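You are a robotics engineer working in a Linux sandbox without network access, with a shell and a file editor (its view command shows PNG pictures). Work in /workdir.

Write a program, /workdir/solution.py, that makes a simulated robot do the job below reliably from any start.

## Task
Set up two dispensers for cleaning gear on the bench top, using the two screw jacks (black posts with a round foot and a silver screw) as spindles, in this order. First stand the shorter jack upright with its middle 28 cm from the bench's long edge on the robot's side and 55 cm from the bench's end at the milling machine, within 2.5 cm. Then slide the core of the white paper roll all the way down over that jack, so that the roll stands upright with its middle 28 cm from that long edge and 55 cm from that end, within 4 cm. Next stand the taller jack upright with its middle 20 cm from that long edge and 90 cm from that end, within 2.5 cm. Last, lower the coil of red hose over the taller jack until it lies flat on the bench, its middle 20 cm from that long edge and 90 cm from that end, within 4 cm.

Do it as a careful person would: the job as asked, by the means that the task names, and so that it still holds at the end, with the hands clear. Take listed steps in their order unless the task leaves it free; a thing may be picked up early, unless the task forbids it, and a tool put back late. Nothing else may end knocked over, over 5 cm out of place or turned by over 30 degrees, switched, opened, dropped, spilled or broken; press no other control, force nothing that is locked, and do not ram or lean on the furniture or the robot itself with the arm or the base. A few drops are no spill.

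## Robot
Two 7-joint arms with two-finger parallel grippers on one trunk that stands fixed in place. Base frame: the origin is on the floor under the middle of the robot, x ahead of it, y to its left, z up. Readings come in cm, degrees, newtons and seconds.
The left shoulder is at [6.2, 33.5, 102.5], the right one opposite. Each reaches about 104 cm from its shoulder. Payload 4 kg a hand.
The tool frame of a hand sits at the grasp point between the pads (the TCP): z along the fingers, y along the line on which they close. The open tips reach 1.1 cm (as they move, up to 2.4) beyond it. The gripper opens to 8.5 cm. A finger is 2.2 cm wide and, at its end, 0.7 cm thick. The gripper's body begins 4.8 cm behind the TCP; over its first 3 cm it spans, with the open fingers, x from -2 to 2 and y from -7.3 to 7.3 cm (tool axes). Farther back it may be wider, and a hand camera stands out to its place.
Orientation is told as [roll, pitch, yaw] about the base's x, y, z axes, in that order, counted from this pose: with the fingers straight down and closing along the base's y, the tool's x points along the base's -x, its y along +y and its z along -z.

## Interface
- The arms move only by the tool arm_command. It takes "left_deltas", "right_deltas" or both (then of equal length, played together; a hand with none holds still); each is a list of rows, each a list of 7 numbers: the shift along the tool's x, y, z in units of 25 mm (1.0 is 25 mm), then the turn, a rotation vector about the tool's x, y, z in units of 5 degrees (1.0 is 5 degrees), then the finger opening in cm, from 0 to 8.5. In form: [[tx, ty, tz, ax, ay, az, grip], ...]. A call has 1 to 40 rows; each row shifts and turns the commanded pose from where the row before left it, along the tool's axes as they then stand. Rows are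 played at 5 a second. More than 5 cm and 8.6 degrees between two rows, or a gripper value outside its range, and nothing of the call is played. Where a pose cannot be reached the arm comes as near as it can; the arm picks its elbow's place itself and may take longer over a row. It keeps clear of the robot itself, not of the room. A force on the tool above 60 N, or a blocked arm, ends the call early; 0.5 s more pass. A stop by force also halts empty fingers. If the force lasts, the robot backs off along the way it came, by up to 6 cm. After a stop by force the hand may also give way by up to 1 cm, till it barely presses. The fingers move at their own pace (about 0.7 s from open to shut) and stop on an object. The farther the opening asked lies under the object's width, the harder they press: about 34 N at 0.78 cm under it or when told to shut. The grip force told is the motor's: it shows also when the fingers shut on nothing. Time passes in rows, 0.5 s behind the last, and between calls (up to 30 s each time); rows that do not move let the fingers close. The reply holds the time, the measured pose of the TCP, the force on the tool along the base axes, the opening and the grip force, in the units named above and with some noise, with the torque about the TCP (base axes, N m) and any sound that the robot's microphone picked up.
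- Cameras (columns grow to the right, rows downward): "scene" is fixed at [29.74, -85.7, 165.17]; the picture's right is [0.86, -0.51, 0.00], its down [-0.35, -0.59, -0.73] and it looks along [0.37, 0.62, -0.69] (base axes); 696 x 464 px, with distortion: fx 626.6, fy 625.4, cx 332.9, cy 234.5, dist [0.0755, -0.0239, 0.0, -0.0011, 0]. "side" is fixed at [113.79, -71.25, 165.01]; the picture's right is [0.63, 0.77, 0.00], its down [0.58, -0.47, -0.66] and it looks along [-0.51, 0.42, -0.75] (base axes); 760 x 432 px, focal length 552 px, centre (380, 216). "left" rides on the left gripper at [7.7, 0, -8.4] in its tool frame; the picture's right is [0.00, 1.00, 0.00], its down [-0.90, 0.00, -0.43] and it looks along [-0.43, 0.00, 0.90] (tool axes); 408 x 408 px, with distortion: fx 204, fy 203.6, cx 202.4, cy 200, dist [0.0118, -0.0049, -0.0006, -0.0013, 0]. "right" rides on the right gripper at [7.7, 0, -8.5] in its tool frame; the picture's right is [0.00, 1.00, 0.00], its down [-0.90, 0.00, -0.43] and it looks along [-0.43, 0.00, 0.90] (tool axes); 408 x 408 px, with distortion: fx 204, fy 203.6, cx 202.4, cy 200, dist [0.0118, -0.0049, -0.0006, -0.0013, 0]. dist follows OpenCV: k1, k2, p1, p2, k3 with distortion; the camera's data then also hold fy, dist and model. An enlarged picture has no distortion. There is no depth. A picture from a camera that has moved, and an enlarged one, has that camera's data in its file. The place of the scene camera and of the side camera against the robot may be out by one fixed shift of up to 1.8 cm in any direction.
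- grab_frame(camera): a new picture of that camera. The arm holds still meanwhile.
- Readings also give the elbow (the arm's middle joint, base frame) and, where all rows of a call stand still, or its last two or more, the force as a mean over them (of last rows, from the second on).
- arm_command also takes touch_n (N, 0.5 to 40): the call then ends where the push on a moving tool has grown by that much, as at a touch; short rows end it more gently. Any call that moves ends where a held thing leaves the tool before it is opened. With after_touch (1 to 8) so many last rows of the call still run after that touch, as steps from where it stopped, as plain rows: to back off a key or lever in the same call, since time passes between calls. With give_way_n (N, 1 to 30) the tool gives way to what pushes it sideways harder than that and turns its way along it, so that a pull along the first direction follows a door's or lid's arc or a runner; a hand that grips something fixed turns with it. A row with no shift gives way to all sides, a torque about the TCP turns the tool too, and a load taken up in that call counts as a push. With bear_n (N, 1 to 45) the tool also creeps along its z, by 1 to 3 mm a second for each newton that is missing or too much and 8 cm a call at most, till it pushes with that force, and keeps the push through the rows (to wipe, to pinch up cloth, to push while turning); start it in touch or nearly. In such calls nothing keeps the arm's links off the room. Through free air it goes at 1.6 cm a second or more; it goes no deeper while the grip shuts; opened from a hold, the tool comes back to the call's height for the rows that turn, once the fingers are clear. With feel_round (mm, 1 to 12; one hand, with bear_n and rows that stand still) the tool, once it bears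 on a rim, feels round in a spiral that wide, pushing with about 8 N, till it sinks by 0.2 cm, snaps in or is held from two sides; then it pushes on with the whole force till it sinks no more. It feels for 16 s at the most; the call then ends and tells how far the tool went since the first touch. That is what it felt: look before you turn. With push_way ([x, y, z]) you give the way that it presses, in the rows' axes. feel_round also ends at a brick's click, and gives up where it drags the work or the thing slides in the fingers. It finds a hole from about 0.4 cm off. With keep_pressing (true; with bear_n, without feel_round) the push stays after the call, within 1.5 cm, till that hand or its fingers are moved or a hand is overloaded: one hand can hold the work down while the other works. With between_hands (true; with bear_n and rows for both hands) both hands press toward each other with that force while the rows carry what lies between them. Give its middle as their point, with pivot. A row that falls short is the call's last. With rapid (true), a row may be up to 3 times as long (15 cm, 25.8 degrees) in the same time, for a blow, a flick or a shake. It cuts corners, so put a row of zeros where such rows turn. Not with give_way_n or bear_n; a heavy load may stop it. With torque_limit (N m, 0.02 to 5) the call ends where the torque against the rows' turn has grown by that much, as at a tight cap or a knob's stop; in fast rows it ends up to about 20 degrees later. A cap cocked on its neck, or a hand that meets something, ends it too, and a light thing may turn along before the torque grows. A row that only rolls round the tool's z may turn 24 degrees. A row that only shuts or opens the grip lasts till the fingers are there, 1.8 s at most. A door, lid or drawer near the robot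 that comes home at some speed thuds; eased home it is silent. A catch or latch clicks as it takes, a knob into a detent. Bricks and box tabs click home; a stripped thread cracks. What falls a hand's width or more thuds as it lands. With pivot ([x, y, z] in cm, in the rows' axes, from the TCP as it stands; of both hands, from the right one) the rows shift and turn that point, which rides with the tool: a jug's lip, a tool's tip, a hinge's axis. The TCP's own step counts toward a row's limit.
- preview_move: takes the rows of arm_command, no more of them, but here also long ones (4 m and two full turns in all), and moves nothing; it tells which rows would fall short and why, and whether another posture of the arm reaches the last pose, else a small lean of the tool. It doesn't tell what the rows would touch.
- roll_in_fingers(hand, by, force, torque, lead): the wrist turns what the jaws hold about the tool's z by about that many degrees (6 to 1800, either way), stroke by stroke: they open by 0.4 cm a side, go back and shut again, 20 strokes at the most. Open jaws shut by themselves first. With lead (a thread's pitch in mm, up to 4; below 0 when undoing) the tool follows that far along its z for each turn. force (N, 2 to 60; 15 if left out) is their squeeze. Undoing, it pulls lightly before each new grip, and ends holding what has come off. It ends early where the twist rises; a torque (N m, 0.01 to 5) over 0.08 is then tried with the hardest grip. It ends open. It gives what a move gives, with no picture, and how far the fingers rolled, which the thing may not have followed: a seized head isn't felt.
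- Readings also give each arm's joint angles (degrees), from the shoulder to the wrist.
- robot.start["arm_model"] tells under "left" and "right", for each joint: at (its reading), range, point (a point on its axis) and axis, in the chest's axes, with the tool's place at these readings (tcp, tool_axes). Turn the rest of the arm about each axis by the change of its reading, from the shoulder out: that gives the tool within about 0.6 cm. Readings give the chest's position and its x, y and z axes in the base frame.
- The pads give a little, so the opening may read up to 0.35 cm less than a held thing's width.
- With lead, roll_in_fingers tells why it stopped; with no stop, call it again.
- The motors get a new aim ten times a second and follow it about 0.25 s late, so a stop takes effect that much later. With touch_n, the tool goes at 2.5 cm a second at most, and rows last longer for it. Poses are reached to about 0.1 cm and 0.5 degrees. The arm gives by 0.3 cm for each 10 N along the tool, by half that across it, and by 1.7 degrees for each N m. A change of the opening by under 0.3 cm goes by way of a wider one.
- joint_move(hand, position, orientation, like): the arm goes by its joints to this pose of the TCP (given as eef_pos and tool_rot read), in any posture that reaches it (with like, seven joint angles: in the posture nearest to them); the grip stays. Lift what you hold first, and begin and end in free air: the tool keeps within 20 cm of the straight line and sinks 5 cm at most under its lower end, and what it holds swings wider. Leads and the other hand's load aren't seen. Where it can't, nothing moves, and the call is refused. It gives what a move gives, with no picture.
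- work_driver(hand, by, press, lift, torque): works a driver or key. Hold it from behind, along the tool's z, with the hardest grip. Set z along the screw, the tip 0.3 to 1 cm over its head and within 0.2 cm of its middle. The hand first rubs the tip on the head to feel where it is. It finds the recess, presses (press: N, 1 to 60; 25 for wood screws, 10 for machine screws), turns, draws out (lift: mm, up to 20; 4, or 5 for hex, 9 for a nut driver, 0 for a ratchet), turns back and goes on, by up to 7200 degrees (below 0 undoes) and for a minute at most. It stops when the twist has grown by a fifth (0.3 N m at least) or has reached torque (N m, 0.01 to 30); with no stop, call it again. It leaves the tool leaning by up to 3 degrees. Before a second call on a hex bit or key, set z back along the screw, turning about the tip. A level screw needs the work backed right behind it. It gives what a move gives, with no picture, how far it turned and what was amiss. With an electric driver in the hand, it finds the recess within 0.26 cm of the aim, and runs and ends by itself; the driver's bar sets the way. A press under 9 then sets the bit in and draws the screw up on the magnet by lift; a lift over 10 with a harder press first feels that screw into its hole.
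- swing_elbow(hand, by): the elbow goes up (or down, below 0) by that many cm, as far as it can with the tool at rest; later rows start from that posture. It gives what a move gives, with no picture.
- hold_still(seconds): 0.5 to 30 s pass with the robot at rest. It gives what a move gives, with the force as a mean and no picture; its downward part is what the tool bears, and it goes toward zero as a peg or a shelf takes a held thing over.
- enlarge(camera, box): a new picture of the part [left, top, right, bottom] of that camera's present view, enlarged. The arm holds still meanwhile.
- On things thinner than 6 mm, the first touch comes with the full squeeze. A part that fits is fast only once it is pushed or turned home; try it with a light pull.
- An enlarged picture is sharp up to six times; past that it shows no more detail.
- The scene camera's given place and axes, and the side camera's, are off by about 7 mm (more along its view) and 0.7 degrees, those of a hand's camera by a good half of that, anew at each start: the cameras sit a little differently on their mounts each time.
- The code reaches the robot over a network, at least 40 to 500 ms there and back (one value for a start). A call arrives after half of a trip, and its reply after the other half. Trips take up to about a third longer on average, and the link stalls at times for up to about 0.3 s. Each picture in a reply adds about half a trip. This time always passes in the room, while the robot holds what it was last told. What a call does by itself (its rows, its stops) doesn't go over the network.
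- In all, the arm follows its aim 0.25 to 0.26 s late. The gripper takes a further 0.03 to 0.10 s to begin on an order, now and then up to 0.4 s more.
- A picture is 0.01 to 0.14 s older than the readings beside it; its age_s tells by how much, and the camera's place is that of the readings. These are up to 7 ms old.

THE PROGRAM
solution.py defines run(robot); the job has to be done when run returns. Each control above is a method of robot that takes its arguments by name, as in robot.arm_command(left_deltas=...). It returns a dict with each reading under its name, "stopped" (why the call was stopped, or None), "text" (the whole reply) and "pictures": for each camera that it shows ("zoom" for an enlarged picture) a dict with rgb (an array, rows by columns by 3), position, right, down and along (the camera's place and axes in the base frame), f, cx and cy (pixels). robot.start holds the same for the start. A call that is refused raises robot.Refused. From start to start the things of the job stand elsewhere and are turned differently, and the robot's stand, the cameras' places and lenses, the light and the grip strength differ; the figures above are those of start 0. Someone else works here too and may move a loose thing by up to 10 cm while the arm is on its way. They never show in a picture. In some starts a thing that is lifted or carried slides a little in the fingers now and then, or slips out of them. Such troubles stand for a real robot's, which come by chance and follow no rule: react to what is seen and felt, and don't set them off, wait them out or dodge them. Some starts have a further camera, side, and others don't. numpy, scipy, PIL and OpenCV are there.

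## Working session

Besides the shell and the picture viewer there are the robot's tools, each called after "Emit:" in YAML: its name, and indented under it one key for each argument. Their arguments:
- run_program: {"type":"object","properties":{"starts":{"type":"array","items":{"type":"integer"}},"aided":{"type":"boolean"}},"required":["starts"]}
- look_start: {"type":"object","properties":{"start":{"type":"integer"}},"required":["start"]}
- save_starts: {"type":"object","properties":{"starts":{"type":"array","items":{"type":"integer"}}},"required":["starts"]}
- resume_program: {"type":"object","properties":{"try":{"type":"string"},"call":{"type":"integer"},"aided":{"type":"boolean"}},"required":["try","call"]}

Start 0 reads:
t: 0.0
left_eef_pos: [53.99, 6.18, 106.49]
left_tool_rot: [0.0, 0.0, -0.1]
left_ft_force: [-0.5, 1.1, -0.4]
left_ft_torque: [-0.02, 0.03, -0.01]
left_grip_width: 8.53
left_finger_force: 0.0
left_joint angles: [18.7, 35.9, -22.7, 55.2, 13.1, 91.0, 142.8]
left_elbow: [29.27, 25.62, 136.74]
right_eef_pos: [33.68, -71.66, 97.02]
right_tool_rot: [0.0, 0.0, 0.0]
right_ft_force: [0.8, -0.4, -0.5]
right_ft_torque: [0.01, 0.03, 0.05]
right_grip_width: 8.52
right_finger_force: 0.1
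right_joint angles: [-36.5, 27.4, 27.7, 87.4, -13.3, 68.4, -113.6]
right_elbow: [21.51, -45.26, 139.78]
chest position: [-0.01, -0.0, 102.49]
chest axes: [[1.0, -0.0004, 0.0], [0.0004, 1.0, 0.0], [0.0, 0.0, 1.0]]
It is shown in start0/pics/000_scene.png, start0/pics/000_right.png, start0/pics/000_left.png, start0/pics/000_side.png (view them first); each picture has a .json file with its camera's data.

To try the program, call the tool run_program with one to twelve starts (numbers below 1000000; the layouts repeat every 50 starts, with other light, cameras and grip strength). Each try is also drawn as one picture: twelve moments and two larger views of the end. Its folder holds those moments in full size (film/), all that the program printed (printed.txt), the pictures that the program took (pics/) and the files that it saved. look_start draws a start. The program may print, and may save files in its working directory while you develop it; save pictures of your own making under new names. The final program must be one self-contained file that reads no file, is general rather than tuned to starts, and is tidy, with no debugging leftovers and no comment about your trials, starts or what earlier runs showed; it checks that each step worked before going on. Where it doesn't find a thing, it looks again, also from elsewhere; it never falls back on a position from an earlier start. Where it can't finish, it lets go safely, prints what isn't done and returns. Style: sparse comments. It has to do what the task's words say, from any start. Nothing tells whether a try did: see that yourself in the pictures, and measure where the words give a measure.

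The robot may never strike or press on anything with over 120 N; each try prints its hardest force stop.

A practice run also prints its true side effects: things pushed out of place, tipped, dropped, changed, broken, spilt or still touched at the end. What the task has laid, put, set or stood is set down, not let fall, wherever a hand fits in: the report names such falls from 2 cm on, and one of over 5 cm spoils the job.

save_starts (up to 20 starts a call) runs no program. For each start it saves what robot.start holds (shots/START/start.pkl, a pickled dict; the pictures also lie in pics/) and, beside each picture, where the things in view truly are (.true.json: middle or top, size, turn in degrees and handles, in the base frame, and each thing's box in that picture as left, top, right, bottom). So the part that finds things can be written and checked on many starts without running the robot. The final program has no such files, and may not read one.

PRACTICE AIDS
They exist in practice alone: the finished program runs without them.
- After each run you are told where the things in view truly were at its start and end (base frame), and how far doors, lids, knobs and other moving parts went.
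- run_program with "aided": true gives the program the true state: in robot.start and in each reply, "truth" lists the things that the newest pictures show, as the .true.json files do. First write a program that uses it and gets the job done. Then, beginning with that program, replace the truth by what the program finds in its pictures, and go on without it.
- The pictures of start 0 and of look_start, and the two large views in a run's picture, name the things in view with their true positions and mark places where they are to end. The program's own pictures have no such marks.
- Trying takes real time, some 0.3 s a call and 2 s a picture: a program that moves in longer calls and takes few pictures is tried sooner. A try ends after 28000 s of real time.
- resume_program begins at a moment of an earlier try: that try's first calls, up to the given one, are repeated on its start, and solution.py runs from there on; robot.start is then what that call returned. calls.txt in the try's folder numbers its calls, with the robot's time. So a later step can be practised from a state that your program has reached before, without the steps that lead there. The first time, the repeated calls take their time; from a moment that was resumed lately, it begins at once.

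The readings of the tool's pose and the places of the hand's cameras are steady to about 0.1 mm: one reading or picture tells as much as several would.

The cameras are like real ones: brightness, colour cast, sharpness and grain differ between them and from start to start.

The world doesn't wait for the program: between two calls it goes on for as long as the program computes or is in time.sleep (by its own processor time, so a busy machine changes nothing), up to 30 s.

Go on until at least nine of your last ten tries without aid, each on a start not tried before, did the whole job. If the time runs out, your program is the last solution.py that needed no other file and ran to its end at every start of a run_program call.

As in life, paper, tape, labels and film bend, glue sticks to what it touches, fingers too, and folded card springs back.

```bash
cd /workdir; ls -laR . | head -50; cat start0/pics/*.json; nproc; free -g; python3 -c "import cv2, scipy, numpy; print(cv2.__version__, scipy.__version__, numpy.__version__)"
```

```text
.:
total 16
drwxr-xr-x  4 agent agent 4096 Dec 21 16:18 .
drwxr-xr-x 22 root  root  4096 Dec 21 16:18 ..
drwxr-xr-x  2 agent agent 4096 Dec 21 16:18 pics
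drwxr-xr-x  3 agent agent 4096 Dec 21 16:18 start0

./pics:
total 8
drwxr-xr-x 2 agent agent 4096 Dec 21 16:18 .
drwxr-xr-x 4 agent agent 4096 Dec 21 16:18 ..

./start0:
total 12
drwxr-xr-x 3 agent agent 4096 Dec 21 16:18 .
drwxr-xr-x 4 agent agent 4096 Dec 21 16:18 ..
drwxr-xr-x 2 agent agent 4096 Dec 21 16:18 pics

./start0/pics:
total 1292
drwxr-xr-x 2 agent agent   4096 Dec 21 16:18 .
drwxr-xr-x 3 agent agent   4096 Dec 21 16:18 ..
-rw-r--r-- 1 agent agent    266 Jan  1  1970 000_left.json
-rw-r--r-- 1 agent agent 207892 Jan  1  1970 000_left.png
-rw-r--r-- 1 agent agent    274 Jan  1  1970 000_right.json
-rw-r--r-- 1 agent agent 192164 Jan  1  1970 000_right.png
-rw-r--r-- 1 agent agent    271 Jan  1  1970 000_scene.json
-rw-r--r-- 1 agent agent 424147 Jan  1  1970 000_scene.png
-rw-r--r-- 1 agent agent    195 Jan  1  1970 000_side.json
-rw-r--r-- 1 agent agent 470027 Jan  1  1970 000_side.png
{"position": [46.21, 6.03, 114.84], "right": [0.0, 1.0, 0.0001], "down": [0.9029, -0.0, 0.4298], "along": [0.4298, 0.0001, -0.9029], "f": 204.0, "cx": 202.4, "cy": 200.0, "fy": 203.6, "dist": [0.0118, -0.0049, -0.0006, -0.0013, 0], "model": "radial", "age_s": 0.078}{"position": [26.05, -71.76, 105.54], "right": [-0.0005, 1.0, 0.0003], "down": [0.9029, 0.0003, 0.4299], "along": [0.4299, 0.0006, -0.9029], "f": 204.0, "cx": 202.4, "cy": 200.0, "fy": 203.6, "dist": [0.0118, -0.0049, -0.0006, -0.0013, 0], "model": "radial", "age_s": 0.104}{"position": [29.74, -85.7, 165.17], "right": [0.8585, -0.5129, 0.0], "down": [-0.3524, -0.5898, -0.7266], "along": [0.3726, 0.6237, -0.6871], "f": 626.6, "cx": 332.9, "cy": 234.5, "fy": 625.4, "dist": [0.0755, -0.0239, 0.0, -0.0011, 0], "model": "radial", "age_s": 0.11}{"position": [113.79, -71.25, 165.01], "right": [0.6331, 0.774, 0.0], "down":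 [0.5783, -0.473, -0.6647], "along": [-0.5145, 0.4208, -0.7471], "f": 551.9, "cx": 380.0, "cy": 216.0, "age_s": 0.074}2
               total        used        free      shared  buff/cache   available
Mem:               3           0           3           0           0           3
Swap:              0           0           0
4.12.0 1.16.1 2.3.5
```

View /workdir/start0/pics/000_scene.png

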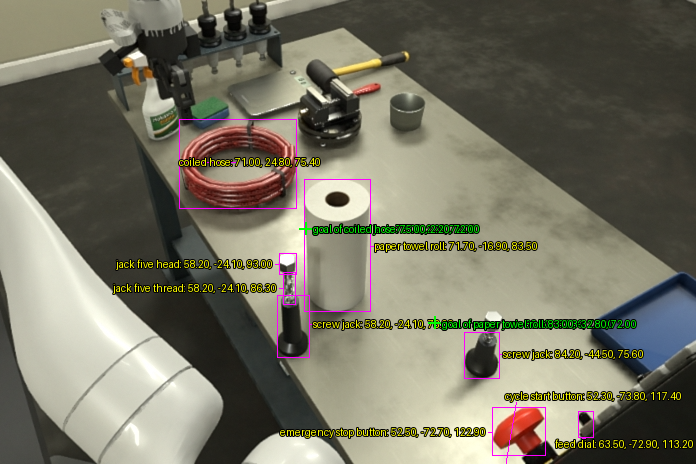

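View /workdir/start0/pics/000_side.png

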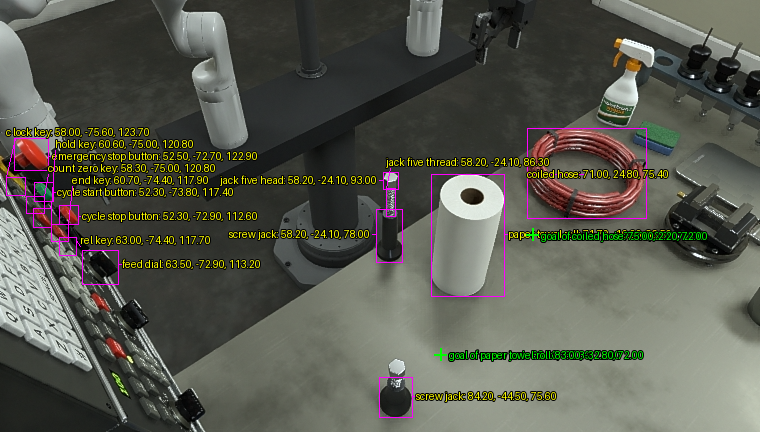

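View /workdir/start0/pics/000_left.png

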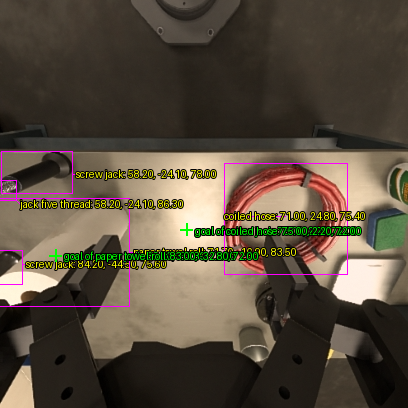

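View /workdir/start0/pics/000_right.png

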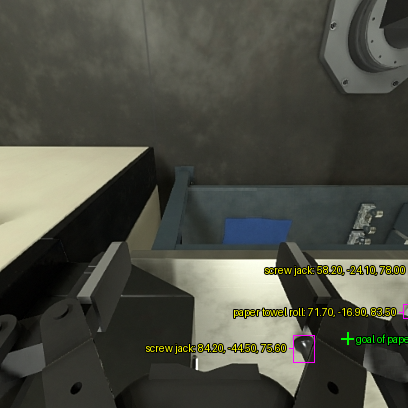

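Emit:
save_starts:
  starts: [0,1,2,3,4,5,6,7,8,9,10,11,12,13,14,15,16,17,18,19]

```text
shots/0: start.pkl, pics/000_scene.true.json, pics/000_right.true.json, pics/000_left.true.json, pics/000_side.true.json
shots/1: start.pkl, pics/000_scene.true.json, pics/000_right.true.json, pics/000_left.true.json, pics/000_side.true.json
shots/2: start.pkl, pics/000_scene.true.json, pics/000_right.true.json, pics/000_left.true.json, pics/000_side.true.json
shots/3: start.pkl, pics/000_scene.true.json, pics/000_right.true.json, pics/000_left.true.json, pics/000_side.true.json
shots/4: start.pkl, pics/000_scene.true.json, pics/000_right.true.json, pics/000_left.true.json, pics/000_side.true.json
shots/5: start.pkl, pics/000_scene.true.json, pics/000_right.true.json, pics/000_left.true.json, pics/000_side.true.json
shots/6: start.pkl, pics/000_scene.true.json, pics/000_right.true.json, pics/000_left.true.json, pics/000_side.true.json
shots/7: start.pkl, pics/000_scene.true.json, pics/000_right.true.json, pics/000_left.true.json, pics/000_side.true.json
shots/8: start.pkl, pics/000_scene.true.json, pics/000_right.true.json, pics/000_left.true.json, pics/000_side.true.json
shots/9: start.pkl, pics/000_scene.true.json, pics/000_right.true.json, pics/000_left.true.json, pics/000_side.true.json
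shots/10: start.pkl, pics/000_scene.true.json, pics/000_right.true.json, pics/000_left.true.json, pics/000_side.true.json
shots/11: start.pkl, pics/000_scene.true.json, pics/000_right.true.json, pics/000_left.true.json, pics/000_side.true.json
shots/12: start.pkl, pics/000_scene.true.json, pics/000_right.true.json, pics/000_left.true.json, pics/000_side.true.json
shots/13: start.pkl, pics/000_scene.true.json, pics/000_right.true.json, pics/000_left.true.json, pics/000_side.true.json
shots/14: start.pkl, pics/000_scene.true.json, pics/000_right.true.json, pics/000_left.true.json, pics/000_side.true.json
shots/15: start.pkl, pics/000_scene.true.json, pics/000_right.true.json, pics/000_left.true.json, pics/000_side.true.json
shots/16: start.pkl, pics/000_scene.true.json, pics/000_right.true.json, pics/000_left.true.json, pics/000_side.true.json
shots/17: start.pkl, pics/000_scene.true.json, pics/000_right.true.json, pics/000_left.true.json, pics/000_side.true.json
shots/18: start.pkl, pics/000_scene.true.json, pics/000_right.true.json, pics/000_left.true.json, pics/000_side.true.json
shots/19: start.pkl, pics/000_scene.true.json, pics/000_right.true.json, pics/000_left.true.json, pics/000_side.true.json
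```

```bash
cd /workdir; ls -R shots/0; python3 - <<'E'
import pickle, json, numpy as np
d=pickle.load(open('shots/0/start.pkl','rb'))
for k,v in d.items():
    if k=='pictures':
        for c,p in v.items():
            print(c,{a:(b.shape if a=='rgb' else b) for a,b in p.items()})
    else: print(k,repr(v))
for c in ['scene','side','left','right']:
    print(c); print(open(f'shots/0/pics/000_{c}.true.json').read())
E
```

```text
shots/0:
pics
start.pkl

shots/0/pics:
000_left.json
000_left.png
000_left.true.json
000_right.json
000_right.png
000_right.true.json
000_scene.json
000_scene.png
000_scene.true.json
000_side.json
000_side.png
000_side.true.json
stopped None
text 't: 0.0\nleft_eef_pos: [53.99, 6.18, 106.49]\nleft_tool_rot: [0.0, 0.0, -0.1]\nleft_ft_force: [-0.5, 1.1, -0.4]\nleft_ft_torque: [-0.02, 0.03, -0.01]\nleft_grip_width: 8.53\nleft_finger_force: 0.0\nleft_joint angles: [18.7, 35.9, -22.7, 55.2, 13.1, 91.0, 142.8]\nleft_elbow: [29.27, 25.62, 136.74]\nright_eef_pos: [33.68, -71.66, 97.02]\nright_tool_rot: [0.0, 0.0, 0.0]\nright_ft_force: [0.8, -0.4, -0.5]\nright_ft_torque: [0.01, 0.03, 0.05]\nright_grip_width: 8.52\nright_finger_force: 0.1\nright_joint angles: [-36.5, 27.4, 27.7, 87.4, -13.3, 68.4, -113.6]\nright_elbow: [21.51, -45.26, 139.78]\nchest position: [-0.01, -0.0, 102.49]\nchest axes: [[1.0, -0.0004, 0.0], [0.0004, 1.0, 0.0], [0.0, 0.0, 1.0]]'
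t 0.0
left_eef_pos [53.99, 6.18, 106.49]
left_tool_rot [0.0, 0.0, -0.1]
left_ft_force [-0.5, 1.1, -0.4]
left_ft_torque [-0.02, 0.03, -0.01]
left_grip_width 8.53
left_finger_force 0.0
left_joint angles [18.7, 35.9, -22.7, 55.2, 13.1, 91.0, 142.8]
left_elbow [29.27, 25.62, 136.74]
right_eef_pos [33.68, -71.66, 97.02]
right_tool_rot [0.0, 0.0, 0.0]
right_ft_force [0.8, -0.4, -0.5]
right_ft_torque [0.01, 0.03, 0.05]
right_grip_width 8.52
right_finger_force 0.1
right_joint angles [-36.5, 27.4, 27.7, 87.4, -13.3, 68.4, -113.6]
right_elbow [21.51, -45.26, 139.78]
chest position [-0.01, -0.0, 102.49]
chest axes [[1.0, -0.0004, 0.0], [0.0004, 1.0, 0.0], [0.0, 0.0, 1.0]]
scene {'position': array([ 29.74, -85.7 , 165.17]), 'right': array([ 0.8585, -0.5129,  0.    ]), 'down': array([-0.3524, -0.5898, -0.7266]), 'along': array([ 0.3726,  0.6237, -0.6871]), 'f': 626.6, 'cx': 332.9, 'cy': 234.5, 'fy': 625.4, 'dist': array([ 0.0755, -0.0239,  0.    , -0.0011,  0.    ]), 'model': 'radial', 'age_s': 0.11, 'rgb': (464, 696, 3)}
right {'position': array([ 26.05, -71.76, 105.54]), 'right': array([-5.e-04,  1.e+00,  3.e-04]), 'down': array([9.029e-01, 3.000e-04, 4.299e-01]), 'along': array([ 4.299e-01,  6.000e-04, -9.029e-01]), 'f': 204.0, 'cx': 202.4, 'cy': 200.0, 'fy': 203.6, 'dist': array([ 0.0118, -0.0049, -0.0006, -0.0013,  0.    ]), 'model': 'radial', 'age_s': 0.104, 'rgb': (408, 408, 3)}
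left {'position': array([ 46.21,   6.03, 114.84]), 'right': array([0.e+00, 1.e+00, 1.e-04]), 'down': array([ 0.9029, -0.    ,  0.4298]), 'along': array([ 4.298e-01,  1.000e-04, -9.029e-01]), 'f': 204.0, 'cx': 202.4, 'cy': 200.0, 'fy': 203.6, 'dist': array([ 0.0118, -0.0049, -0.0006, -0.0013,  0.    ]), 'model': 'radial', 'age_s': 0.078, 'rgb': (408, 408, 3)}
side {'position': array([113.79, -71.25, 165.01]), 'right': array([0.6331, 0.774 , 0.    ]), 'down': array([ 0.5783, -0.473 , -0.6647]), 'along': array([-0.5145,  0.4208, -0.7471]), 'f': 551.9, 'cx': 380.0, 'cy': 216.0, 'age_s': 0.074, 'rgb': (432, 760, 3)}
arm_model {'left': {'at': [18.71, 35.88, -22.73, 55.22, 13.09, 91.05, 142.81], 'range': [[-175.0, 175.0], [-126.0, 126.0], [-175.0, 175.0], [2.0, 145.0], [-175.0, 175.0], [-117.0, 117.0], [-175.0, 175.0]], 'point': [[6.0, 33.0, -12.84], [6.17, 33.51, 0.0], [18.05, 30.16, 17.05], [29.35, 25.71, 34.24], [45.57, 12.61, 34.76], [53.99, 6.19, 34.96], [53.98, 6.18, 18.21]], 'axis': [[0.0, 0.0, -1.0], [0.3208, 0.9471, 0.0], [0.5551, -0.188, 0.8103], [0.5925, 0.7731, -0.2264], [0.7962, -0.6048, 0.0182], [0.6049, 0.7963, 0.0], [-0.0001, 0.0, -1.0]], 'slides': [False, False, False, False, False, False, False], 'tcp': [53.98, 6.18, 4.01], 'tool_axes': [[-1.0, 0.0005, 0.0001], [0.0005, 1.0, 0.0], [-0.0001, 0.0, -1.0]]}, 'right': {'at': [-36.49, 27.44, 27.68, 87.44, -13.31, 68.4, -113.56], 'range': [[-175.0, 175.0], [-126.0, 126.0], [-175.0, 175.0], [2.0, 145.0], [-175.0, 175.0], [-117.0, 117.0], [-175.0, 175.0]], 'point': [[6.0, -33.0, -12.84], [5.68, -33.43, 0.0], [13.1, -39.71, 18.67], [21.44, -45.18, 37.21], [29.73, -62.65, 29.4], [33.68, -71.67, 25.5], [33.7, -71.66, 8.75]], 'axis': [[0.0, 0.0, 1.0], [0.5947, 0.8039, 0.0], [-0.3705, 0.2741, -0.8875], [0.8581, 0.4667, -0.2141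], [-0.3717, 0.8523, 0.368], [0.9166, 0.3998, 0.0], [0.0, 0.0001, 1.0]], 'slides': [False, False, False, False, False, False, False], 'tcp': [33.7, -71.66, -5.45], 'tool_axes': [[-1.0, 0.0, 0.0], [0.0, 1.0, -0.0001], [0.0, -0.0001, -1.0]]}}
scene
{"time_s": 0.0, "things": [{"name": "screw jack", "centre": [84.2, -44.5, 75.6], "size": [5.6, 5.6, 7.2], "yaw": 160.0, "tilt": 0, "foot_top_z": [72.0, 79.1], "box": [464, 332, 499, 378]}, {"name": "steel bench top", "top": [81.5, -5.0, 72.0], "size": [49.0, 160.0], "yaw": 180.0}, {"name": "paper towel roll", "centre": [71.7, -16.9, 83.5], "size": [11.2, 11.2, 23.0], "yaw": -88.0, "tilt": 0, "foot_top_z": [72.0, 95.0], "box": [304, 179, 370, 311]}, {"name": "screw jack", "centre": [58.2, -24.1, 78.0], "size": [5.6, 5.6, 12.1], "yaw": -11.0, "tilt": 0, "foot_top_z": [72.0, 84.1], "box": [277, 295, 309, 357]}, {"name": "coiled hose", "centre": [71.0, 24.8, 75.4], "size": [26.4, 26.4, 6.8], "yaw": 17.0, "tilt": 0, "foot_top_z": [72.0, 78.8], "box": [179, 119, 296, 208]}, {"name": "cycle stop button", "centre": [52.3, -72.9, 112.6], "handles": [[52.3, -72.3, 112.7]], "moves": "slides", "axis": [0.0, -0.98, -0.19], "now": -0.0, "shut_open": [0.0, 0.4]}, {"name": "cycle start button", "centre": [52.3, -73.8, 117.4], "handles": [[52.3, -73.3, 117.5]], "moves": "slides", "axis": [0.0, -0.98, -0.19], "now": -0.0, "shut_open": [0.0, 0.4], "box": [505, 466, 527, 475]}, {"name": "emergency stop button", "centre": [52.5, -72.7, 122.9], "handles": [[52.5, -72.5, 122.9]], "moves": "slides", "axis": [0.0, -0.98, -0.19], "now": 0.0, "shut_open": [0.0, 0.8], "box": [492, 407, 545, 455]}, {"name": "jack five head", "centre": [58.2, -24.1, 93.0], "handles": [[58.2, -24.1, 93.0]], "moves": "turns", "axis": [0.0, 0.0, 1.0], "pivot": [58.2, -24.1, 94.0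], "now": -0.0, "shut_open": [0.0, 3600.0], "box": [279, 253, 296, 274]}, {"name": "feed dial", "centre": [63.5, -72.9, 113.2], "handles": [[63.5, -72.1, 113.3]], "moves": "turns", "axis": [0.0, -0.98, -0.19], "pivot": [63.5, -73.8, 113.0], "now": 30.0, "shut_open": [-90.0, 90.0], "box": [578, 411, 593, 437]}, {"name": "end key", "centre": [60.7, -74.4, 117.9], "handles": [[60.7, -74.2, 117.9]], "moves": "slides", "axis": [0.0, -0.98, -0.19], "now": -0.0, "shut_open": [0.0, 0.2]}, {"name": "count zero key", "centre": [58.3, -75.0, 120.8], "handles": [[58.3, -74.8, 120.8]], "moves": "slides", "axis": [0.0, -0.98, -0.19], "now": -0.0, "shut_open": [0.0, 0.2]}, {"name": "rel key", "centre": [63.0, -74.4, 117.7], "handles": [[63.0, -74.1, 117.7]], "moves": "slides", "axis": [0.0, -0.98, -0.19], "now": -0.0, "shut_open": [0.0, 0.2]}, {"name": "hold key", "centre": [60.6, -75.0, 120.8], "handles": [[60.6, -74.8, 120.8]], "moves": "slides", "axis": [0.0, -0.98, -0.19], "now": -0.0, "shut_open": [0.0, 0.2]}, {"name": "c lock key", "centre": [58.0, -75.6, 123.7], "handles": [[58.0, -75.3, 123.8]], "moves": "slides", "axis": [0.0, -0.98, -0.19], "now": -0.0, "shut_open": [0.0, 0.2]}, {"name": "jack five thread", "centre": [58.2, -24.1, 86.3], "moves": "slides", "axis": [0.0, 0.0, 1.0], "now": -0.0, "shut_open": [0.0, 2.0], "box": [283, 272, 295, 304]}]}
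side
{"time_s": 0.0, "things": [{"name": "screw jack", "centre": [84.2, -44.5, 75.6], "size": [5.6, 5.6, 7.2], "yaw": 160.0, "tilt": 0, "foot_top_z": [72.0, 79.1], "box": [379, 377, 412, 417]}, {"name": "steel bench top", "top": [81.5, -5.0, 72.0], "size": [49.0, 160.0], "yaw": 180.0}, {"name": "paper towel roll", "centre": [71.7, -16.9, 83.5], "size": [11.2, 11.2, 23.0], "yaw": -88.0, "tilt": 0, "foot_top_z": [72.0, 95.0], "box": [431, 174, 504, 296]}, {"name": "screw jack", "centre": [58.2, -24.1, 78.0], "size": [5.6, 5.6, 12.1], "yaw": -11.0, "tilt": 0, "foot_top_z": [72.0, 84.1], "box": [376, 209, 402, 262]}, {"name": "coiled hose", "centre": [71.0, 24.8, 75.4], "size": [26.4, 26.4, 6.8], "yaw": 17.0, "tilt": 0, "foot_top_z": [72.0, 78.8], "box": [527, 128, 646, 218]}, {"name": "cycle stop button", "centre": [52.3, -72.9, 112.6], "handles": [[52.3, -72.3, 112.7]], "moves": "slides", "axis": [0.0, -0.98, -0.19], "now": -0.0, "shut_open": [0.0, 0.4], "box": [59, 205, 78, 224]}, {"name": "cycle start button", "centre": [52.3, -73.8, 117.4], "handles": [[52.3, -73.3, 117.5]], "moves": "slides", "axis": [0.0, -0.98, -0.19], "now": -0.0, "shut_open": [0.0, 0.4], "box": [34, 182, 53, 201]}, {"name": "emergency stop button", "centre": [52.5, -72.7, 122.9], "handles": [[52.5, -72.5, 122.9]], "moves": "slides", "axis": [0.0, -0.98, -0.19], "now": 0.0, "shut_open": [0.0, 0.8], "box": [14, 138, 48, 170]}, {"name": "jack five head", "centre": [58.2, -24.1, 93.0], "handles": [[58.2, -24.1, 93.0]], "moves": "turns", "axis": [0.0, 0.0, 1.0], "pivot": [58.2, -24.1, 94.0], "now": -0.0, "shut_open": [0.0, 3600.0], "box": [383, 172, 398, 189]}, {"name": "feed dial", "centre": [63.5, -72.9, 113.2], "handles": [[63.5, -72.1, 113.3]], "moves": "turns", "axis": [0.0, -0.98, -0.19], "pivot":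 [63.5, -73.8, 113.0], "now": 30.0, "shut_open": [-90.0, 90.0], "box": [82, 250, 118, 284]}, {"name": "end key", "centre": [60.7, -74.4, 117.9], "handles": [[60.7, -74.2, 117.9]], "moves": "slides", "axis": [0.0, -0.98, -0.19], "now": -0.0, "shut_open": [0.0, 0.2], "box": [51, 224, 68, 241]}, {"name": "count zero key", "centre": [58.3, -75.0, 120.8], "handles": [[58.3, -74.8, 120.8]], "moves": "slides", "axis": [0.0, -0.98, -0.19], "now": -0.0, "shut_open": [0.0, 0.2], "box": [26, 196, 44, 213]}, {"name": "rel key", "centre": [63.0, -74.4, 117.7], "handles": [[63.0, -74.1, 117.7]], "moves": "slides", "axis": [0.0, -0.98, -0.19], "now": -0.0, "shut_open": [0.0, 0.2], "box": [59, 237, 76, 255]}, {"name": "hold key", "centre": [60.6, -75.0, 120.8], "handles": [[60.6, -74.8, 120.8]], "moves": "slides", "axis": [0.0, -0.98, -0.19], "now": -0.0, "shut_open": [0.0, 0.2], "box": [33, 208, 51, 227]}, {"name": "c lock key", "centre": [58.0, -75.6, 123.7], "handles": [[58.0, -75.3, 123.8]], "moves": "slides", "axis": [0.0, -0.98, -0.19], "now": -0.0, "shut_open": [0.0, 0.2], "box": [6, 177, 25, 195]}, {"name": "jack five thread", "centre": [58.2, -24.1, 86.3], "moves": "slides", "axis": [0.0, 0.0, 1.0], "now": -0.0, "shut_open": [0.0, 2.0], "box": [386, 188, 395, 216]}]}
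left
{"time_s": 0.0, "things": [{"name": "screw jack", "centre": [84.2, -44.5, 75.6], "size": [5.6, 5.6, 7.2], "yaw": 160.0, "tilt": 0, "foot_top_z": [72.0, 79.1], "box": [-10, 250, 22, 284]}, {"name": "steel bench top", "top": [81.5, -5.0, 72.0], "size": [49.0, 160.0], "yaw": 180.0}, {"name": "paper towel roll", "centre": [71.7, -16.9, 83.5], "size": [11.2, 11.2, 23.0], "yaw": -88.0, "tilt": 0, "foot_top_z": [72.0, 95.0], "box": [-7, 198, 129, 306]}, {"name": "screw jack", "centre": [58.2, -24.1, 78.0], "size": [5.6, 5.6, 12.1], "yaw": -11.0, "tilt": 0, "foot_top_z": [72.0, 84.1], "box": [1, 151, 72, 193]}, {"name": "coiled hose", "centre": [71.0, 24.8, 75.4], "size": [26.4, 26.4, 6.8], "yaw": 17.0, "tilt": 0, "foot_top_z": [72.0, 78.8], "box": [224, 163, 347, 274]}, {"name": "cycle stop button", "centre": [52.3, -72.9, 112.6], "handles": [[52.3, -72.3, 112.7]], "moves": "slides", "axis": [0.0, -0.98, -0.19], "now": -0.0, "shut_open": [0.0, 0.4]}, {"name": "cycle start button", "centre": [52.3, -73.8, 117.4], "handles": [[52.3, -73.3, 117.5]], "moves": "slides", "axis": [0.0, -0.98, -0.19], "now": -0.0, "shut_open": [0.0, 0.4]}, {"name": "emergency stop button", "centre": [52.5, -72.7, 122.9], "handles": [[52.5, -72.5, 122.9]], "moves": "slides", "axis": [0.0, -0.98, -0.19], "now": 0.0, "shut_open": [0.0, 0.8]}, {"name": "jack five head", "centre": [58.2, -24.1, 93.0], "handles": [[58.2, -24.1, 93.0]], "moves": "turns", "axis": [0.0, 0.0, 1.0], "pivot": [58.2, -24.1, 94.0], "now": -0.0, "shut_open": [0.0, 3600.0]}, {"name": "feed dial", "centre": [63.5, -72.9, 113.2], "handles": [[63.5, -72.1, 113.3]], "moves": "turns", "axis": [0.0, -0.98, -0.19], "pivot": [63.5, -73.8, 113.0], "now": 30.0, "shut_open": [-90.0, 90.0]}, {"name": "end key", "centre": [60.7, -74.4, 117.9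], "handles": [[60.7, -74.2, 117.9]], "moves": "slides", "axis": [0.0, -0.98, -0.19], "now": -0.0, "shut_open": [0.0, 0.2]}, {"name": "count zero key", "centre": [58.3, -75.0, 120.8], "handles": [[58.3, -74.8, 120.8]], "moves": "slides", "axis": [0.0, -0.98, -0.19], "now": -0.0, "shut_open": [0.0, 0.2]}, {"name": "rel key", "centre": [63.0, -74.4, 117.7], "handles": [[63.0, -74.1, 117.7]], "moves": "slides", "axis": [0.0, -0.98, -0.19], "now": -0.0, "shut_open": [0.0, 0.2]}, {"name": "hold key", "centre": [60.6, -75.0, 120.8], "handles": [[60.6, -74.8, 120.8]], "moves": "slides", "axis": [0.0, -0.98, -0.19], "now": -0.0, "shut_open": [0.0, 0.2]}, {"name": "c lock key", "centre": [58.0, -75.6, 123.7], "handles": [[58.0, -75.3, 123.8]], "moves": "slides", "axis": [0.0, -0.98, -0.19], "now": -0.0, "shut_open": [0.0, 0.2]}, {"name": "jack five thread", "centre": [58.2, -24.1, 86.3], "moves": "slides", "axis": [0.0, 0.0, 1.0], "now": -0.0, "shut_open": [0.0, 2.0], "box": [-10, 180, 16, 200]}]}
right
{"time_s": 0.0, "things": [{"name": "screw jack", "centre": [84.2, -44.5, 75.6], "size": [5.6, 5.6, 7.2], "yaw": 160.0, "tilt": 0, "foot_top_z": [72.0, 79.1], "box": [293, 335, 314, 362]}, {"name": "steel bench top", "top": [81.5, -5.0, 72.0], "size": [49.0, 160.0], "yaw": 180.0}, {"name": "paper towel roll", "centre": [71.7, -16.9, 83.5], "size": [11.2, 11.2, 23.0], "yaw": -88.0, "tilt": 0, "foot_top_z": [72.0, 95.0], "box": [403, 304, 413, 318]}, {"name": "screw jack", "centre": [58.2, -24.1, 78.0], "size": [5.6, 5.6, 12.1], "yaw": -11.0, "tilt": 0, "foot_top_z": [72.0, 84.1], "box": [410, 267, 413, 277]}, {"name": "coiled hose", "centre": [71.0, 24.8, 75.4], "size": [26.4, 26.4, 6.8], "yaw": 17.0, "tilt": 0, "foot_top_z": [72.0, 78.8]}, {"name": "cycle stop button", "centre": [52.3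, -72.9, 112.6], "handles": [[52.3, -72.3, 112.7]], "moves": "slides", "axis": [0.0, -0.98, -0.19], "now": -0.0, "shut_open": [0.0, 0.4]}, {"name": "cycle start button", "centre": [52.3, -73.8, 117.4], "handles": [[52.3, -73.3, 117.5]], "moves": "slides", "axis": [0.0, -0.98, -0.19], "now": -0.0, "shut_open": [0.0, 0.4]}, {"name": "emergency stop button", "centre": [52.5, -72.7, 122.9], "handles": [[52.5, -72.5, 122.9]], "moves": "slides", "axis": [0.0, -0.98, -0.19], "now": 0.0, "shut_open": [0.0, 0.8]}, {"name": "jack five head", "centre": [58.2, -24.1, 93.0], "handles": [[58.2, -24.1, 93.0]], "moves": "turns", "axis": [0.0, 0.0, 1.0], "pivot": [58.2, -24.1, 94.0], "now": -0.0, "shut_open": [0.0, 3600.0]}, {"name": "feed dial", "centre": [63.5, -72.9, 113.2], "handles": [[63.5, -72.1, 113.3]], "moves": "turns", "axis": [0.0, -0.98, -0.19], "pivot": [63.5, -73.8, 113.0], "now": 30.0, "shut_open": [-90.0, 90.0]}, {"name": "end key", "centre": [60.7, -74.4, 117.9], "handles": [[60.7, -74.2, 117.9]], "moves": "slides", "axis": [0.0, -0.98, -0.19], "now": -0.0, "shut_open": [0.0, 0.2]}, {"name": "count zero key", "centre": [58.3, -75.0, 120.8], "handles": [[58.3, -74.8, 120.8]], "moves": "slides", "axis": [0.0, -0.98, -0.19], "now": -0.0, "shut_open": [0.0, 0.2]}, {"name": "rel key", "centre": [63.0, -74.4, 117.7], "handles": [[63.0, -74.1, 117.7]], "moves": "slides", "axis": [0.0, -0.98, -0.19], "now": -0.0, "shut_open": [0.0, 0.2]}, {"name": "hold key", "centre": [60.6, -75.0, 120.8], "handles": [[60.6, -74.8, 120.8]], "moves": "slides", "axis": [0.0, -0.98, -0.19], "now": -0.0, "shut_open": [0.0, 0.2]}, {"name": "c lock key", "centre": [58.0, -75.6, 123.7], "handles": [[58.0, -75.3, 123.8]], "moves": "slides", "axis": [0.0, -0.98, -0.19], "now": -0.0, "shut_open": [0.0,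 0.2]}, {"name": "jack five thread", "centre": [58.2, -24.1, 86.3], "moves": "slides", "axis": [0.0, 0.0, 1.0], "now": -0.0, "shut_open": [0.0, 2.0]}]}
```

Emit:
save_starts:
  starts: [20,21,22,23,24,25,26,27,28,29,30,31,32,33,34,35,36,37,38,39]

```text
shots/20: start.pkl, pics/000_scene.true.json, pics/000_right.true.json, pics/000_left.true.json, pics/000_side.true.json
shots/21: start.pkl, pics/000_scene.true.json, pics/000_right.true.json, pics/000_left.true.json, pics/000_side.true.json
shots/22: start.pkl, pics/000_scene.true.json, pics/000_right.true.json, pics/000_left.true.json, pics/000_side.true.json
shots/23: start.pkl, pics/000_scene.true.json, pics/000_right.true.json, pics/000_left.true.json, pics/000_side.true.json
shots/24: start.pkl, pics/000_scene.true.json, pics/000_right.true.json, pics/000_left.true.json, pics/000_side.true.json
shots/25: start.pkl, pics/000_scene.true.json, pics/000_right.true.json, pics/000_left.true.json, pics/000_side.true.json
shots/26: start.pkl, pics/000_scene.true.json, pics/000_right.true.json, pics/000_left.true.json, pics/000_side.true.json
shots/27: start.pkl, pics/000_scene.true.json, pics/000_right.true.json, pics/000_left.true.json, pics/000_side.true.json
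shots/28: start.pkl, pics/000_scene.true.json, pics/000_right.true.json, pics/000_left.true.json, pics/000_side.true.json
shots/29: start.pkl, pics/000_scene.true.json, pics/000_right.true.json, pics/000_left.true.json, pics/000_side.true.json
shots/30: start.pkl, pics/000_scene.true.json, pics/000_right.true.json, pics/000_left.true.json, pics/000_side.true.json
shots/31: start.pkl, pics/000_scene.true.json, pics/000_right.true.json, pics/000_left.true.json, pics/000_side.true.json
shots/32: start.pkl, pics/000_scene.true.json, pics/000_right.true.json, pics/000_left.true.json, pics/000_side.true.json
shots/33: start.pkl, pics/000_scene.true.json, pics/000_right.true.json, pics/000_left.true.json, pics/000_side.true.json
shots/34: start.pkl, pics/000_scene.true.json, pics/000_right.true.json, pics/000_left.true.json, pics/000_side.true.json
shots/35: start.pkl, pics/000_scene.true.json, pics/000_right.true.json, pics/000_left.true.json, pics/000_side.true.json
shots/36: start.pkl, pics/000_scene.true.json, pics/000_right.true.json, pics/000_left.true.json, pics/000_side.true.json
shots/37: start.pkl, pics/000_scene.true.json, pics/000_right.true.json, pics/000_left.true.json, pics/000_side.true.json
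shots/38: start.pkl, pics/000_scene.true.json, pics/000_right.true.json, pics/000_left.true.json, pics/000_side.true.json
shots/39: start.pkl, pics/000_scene.true.json, pics/000_right.true.json, pics/000_left.true.json, pics/000_side.true.json
```

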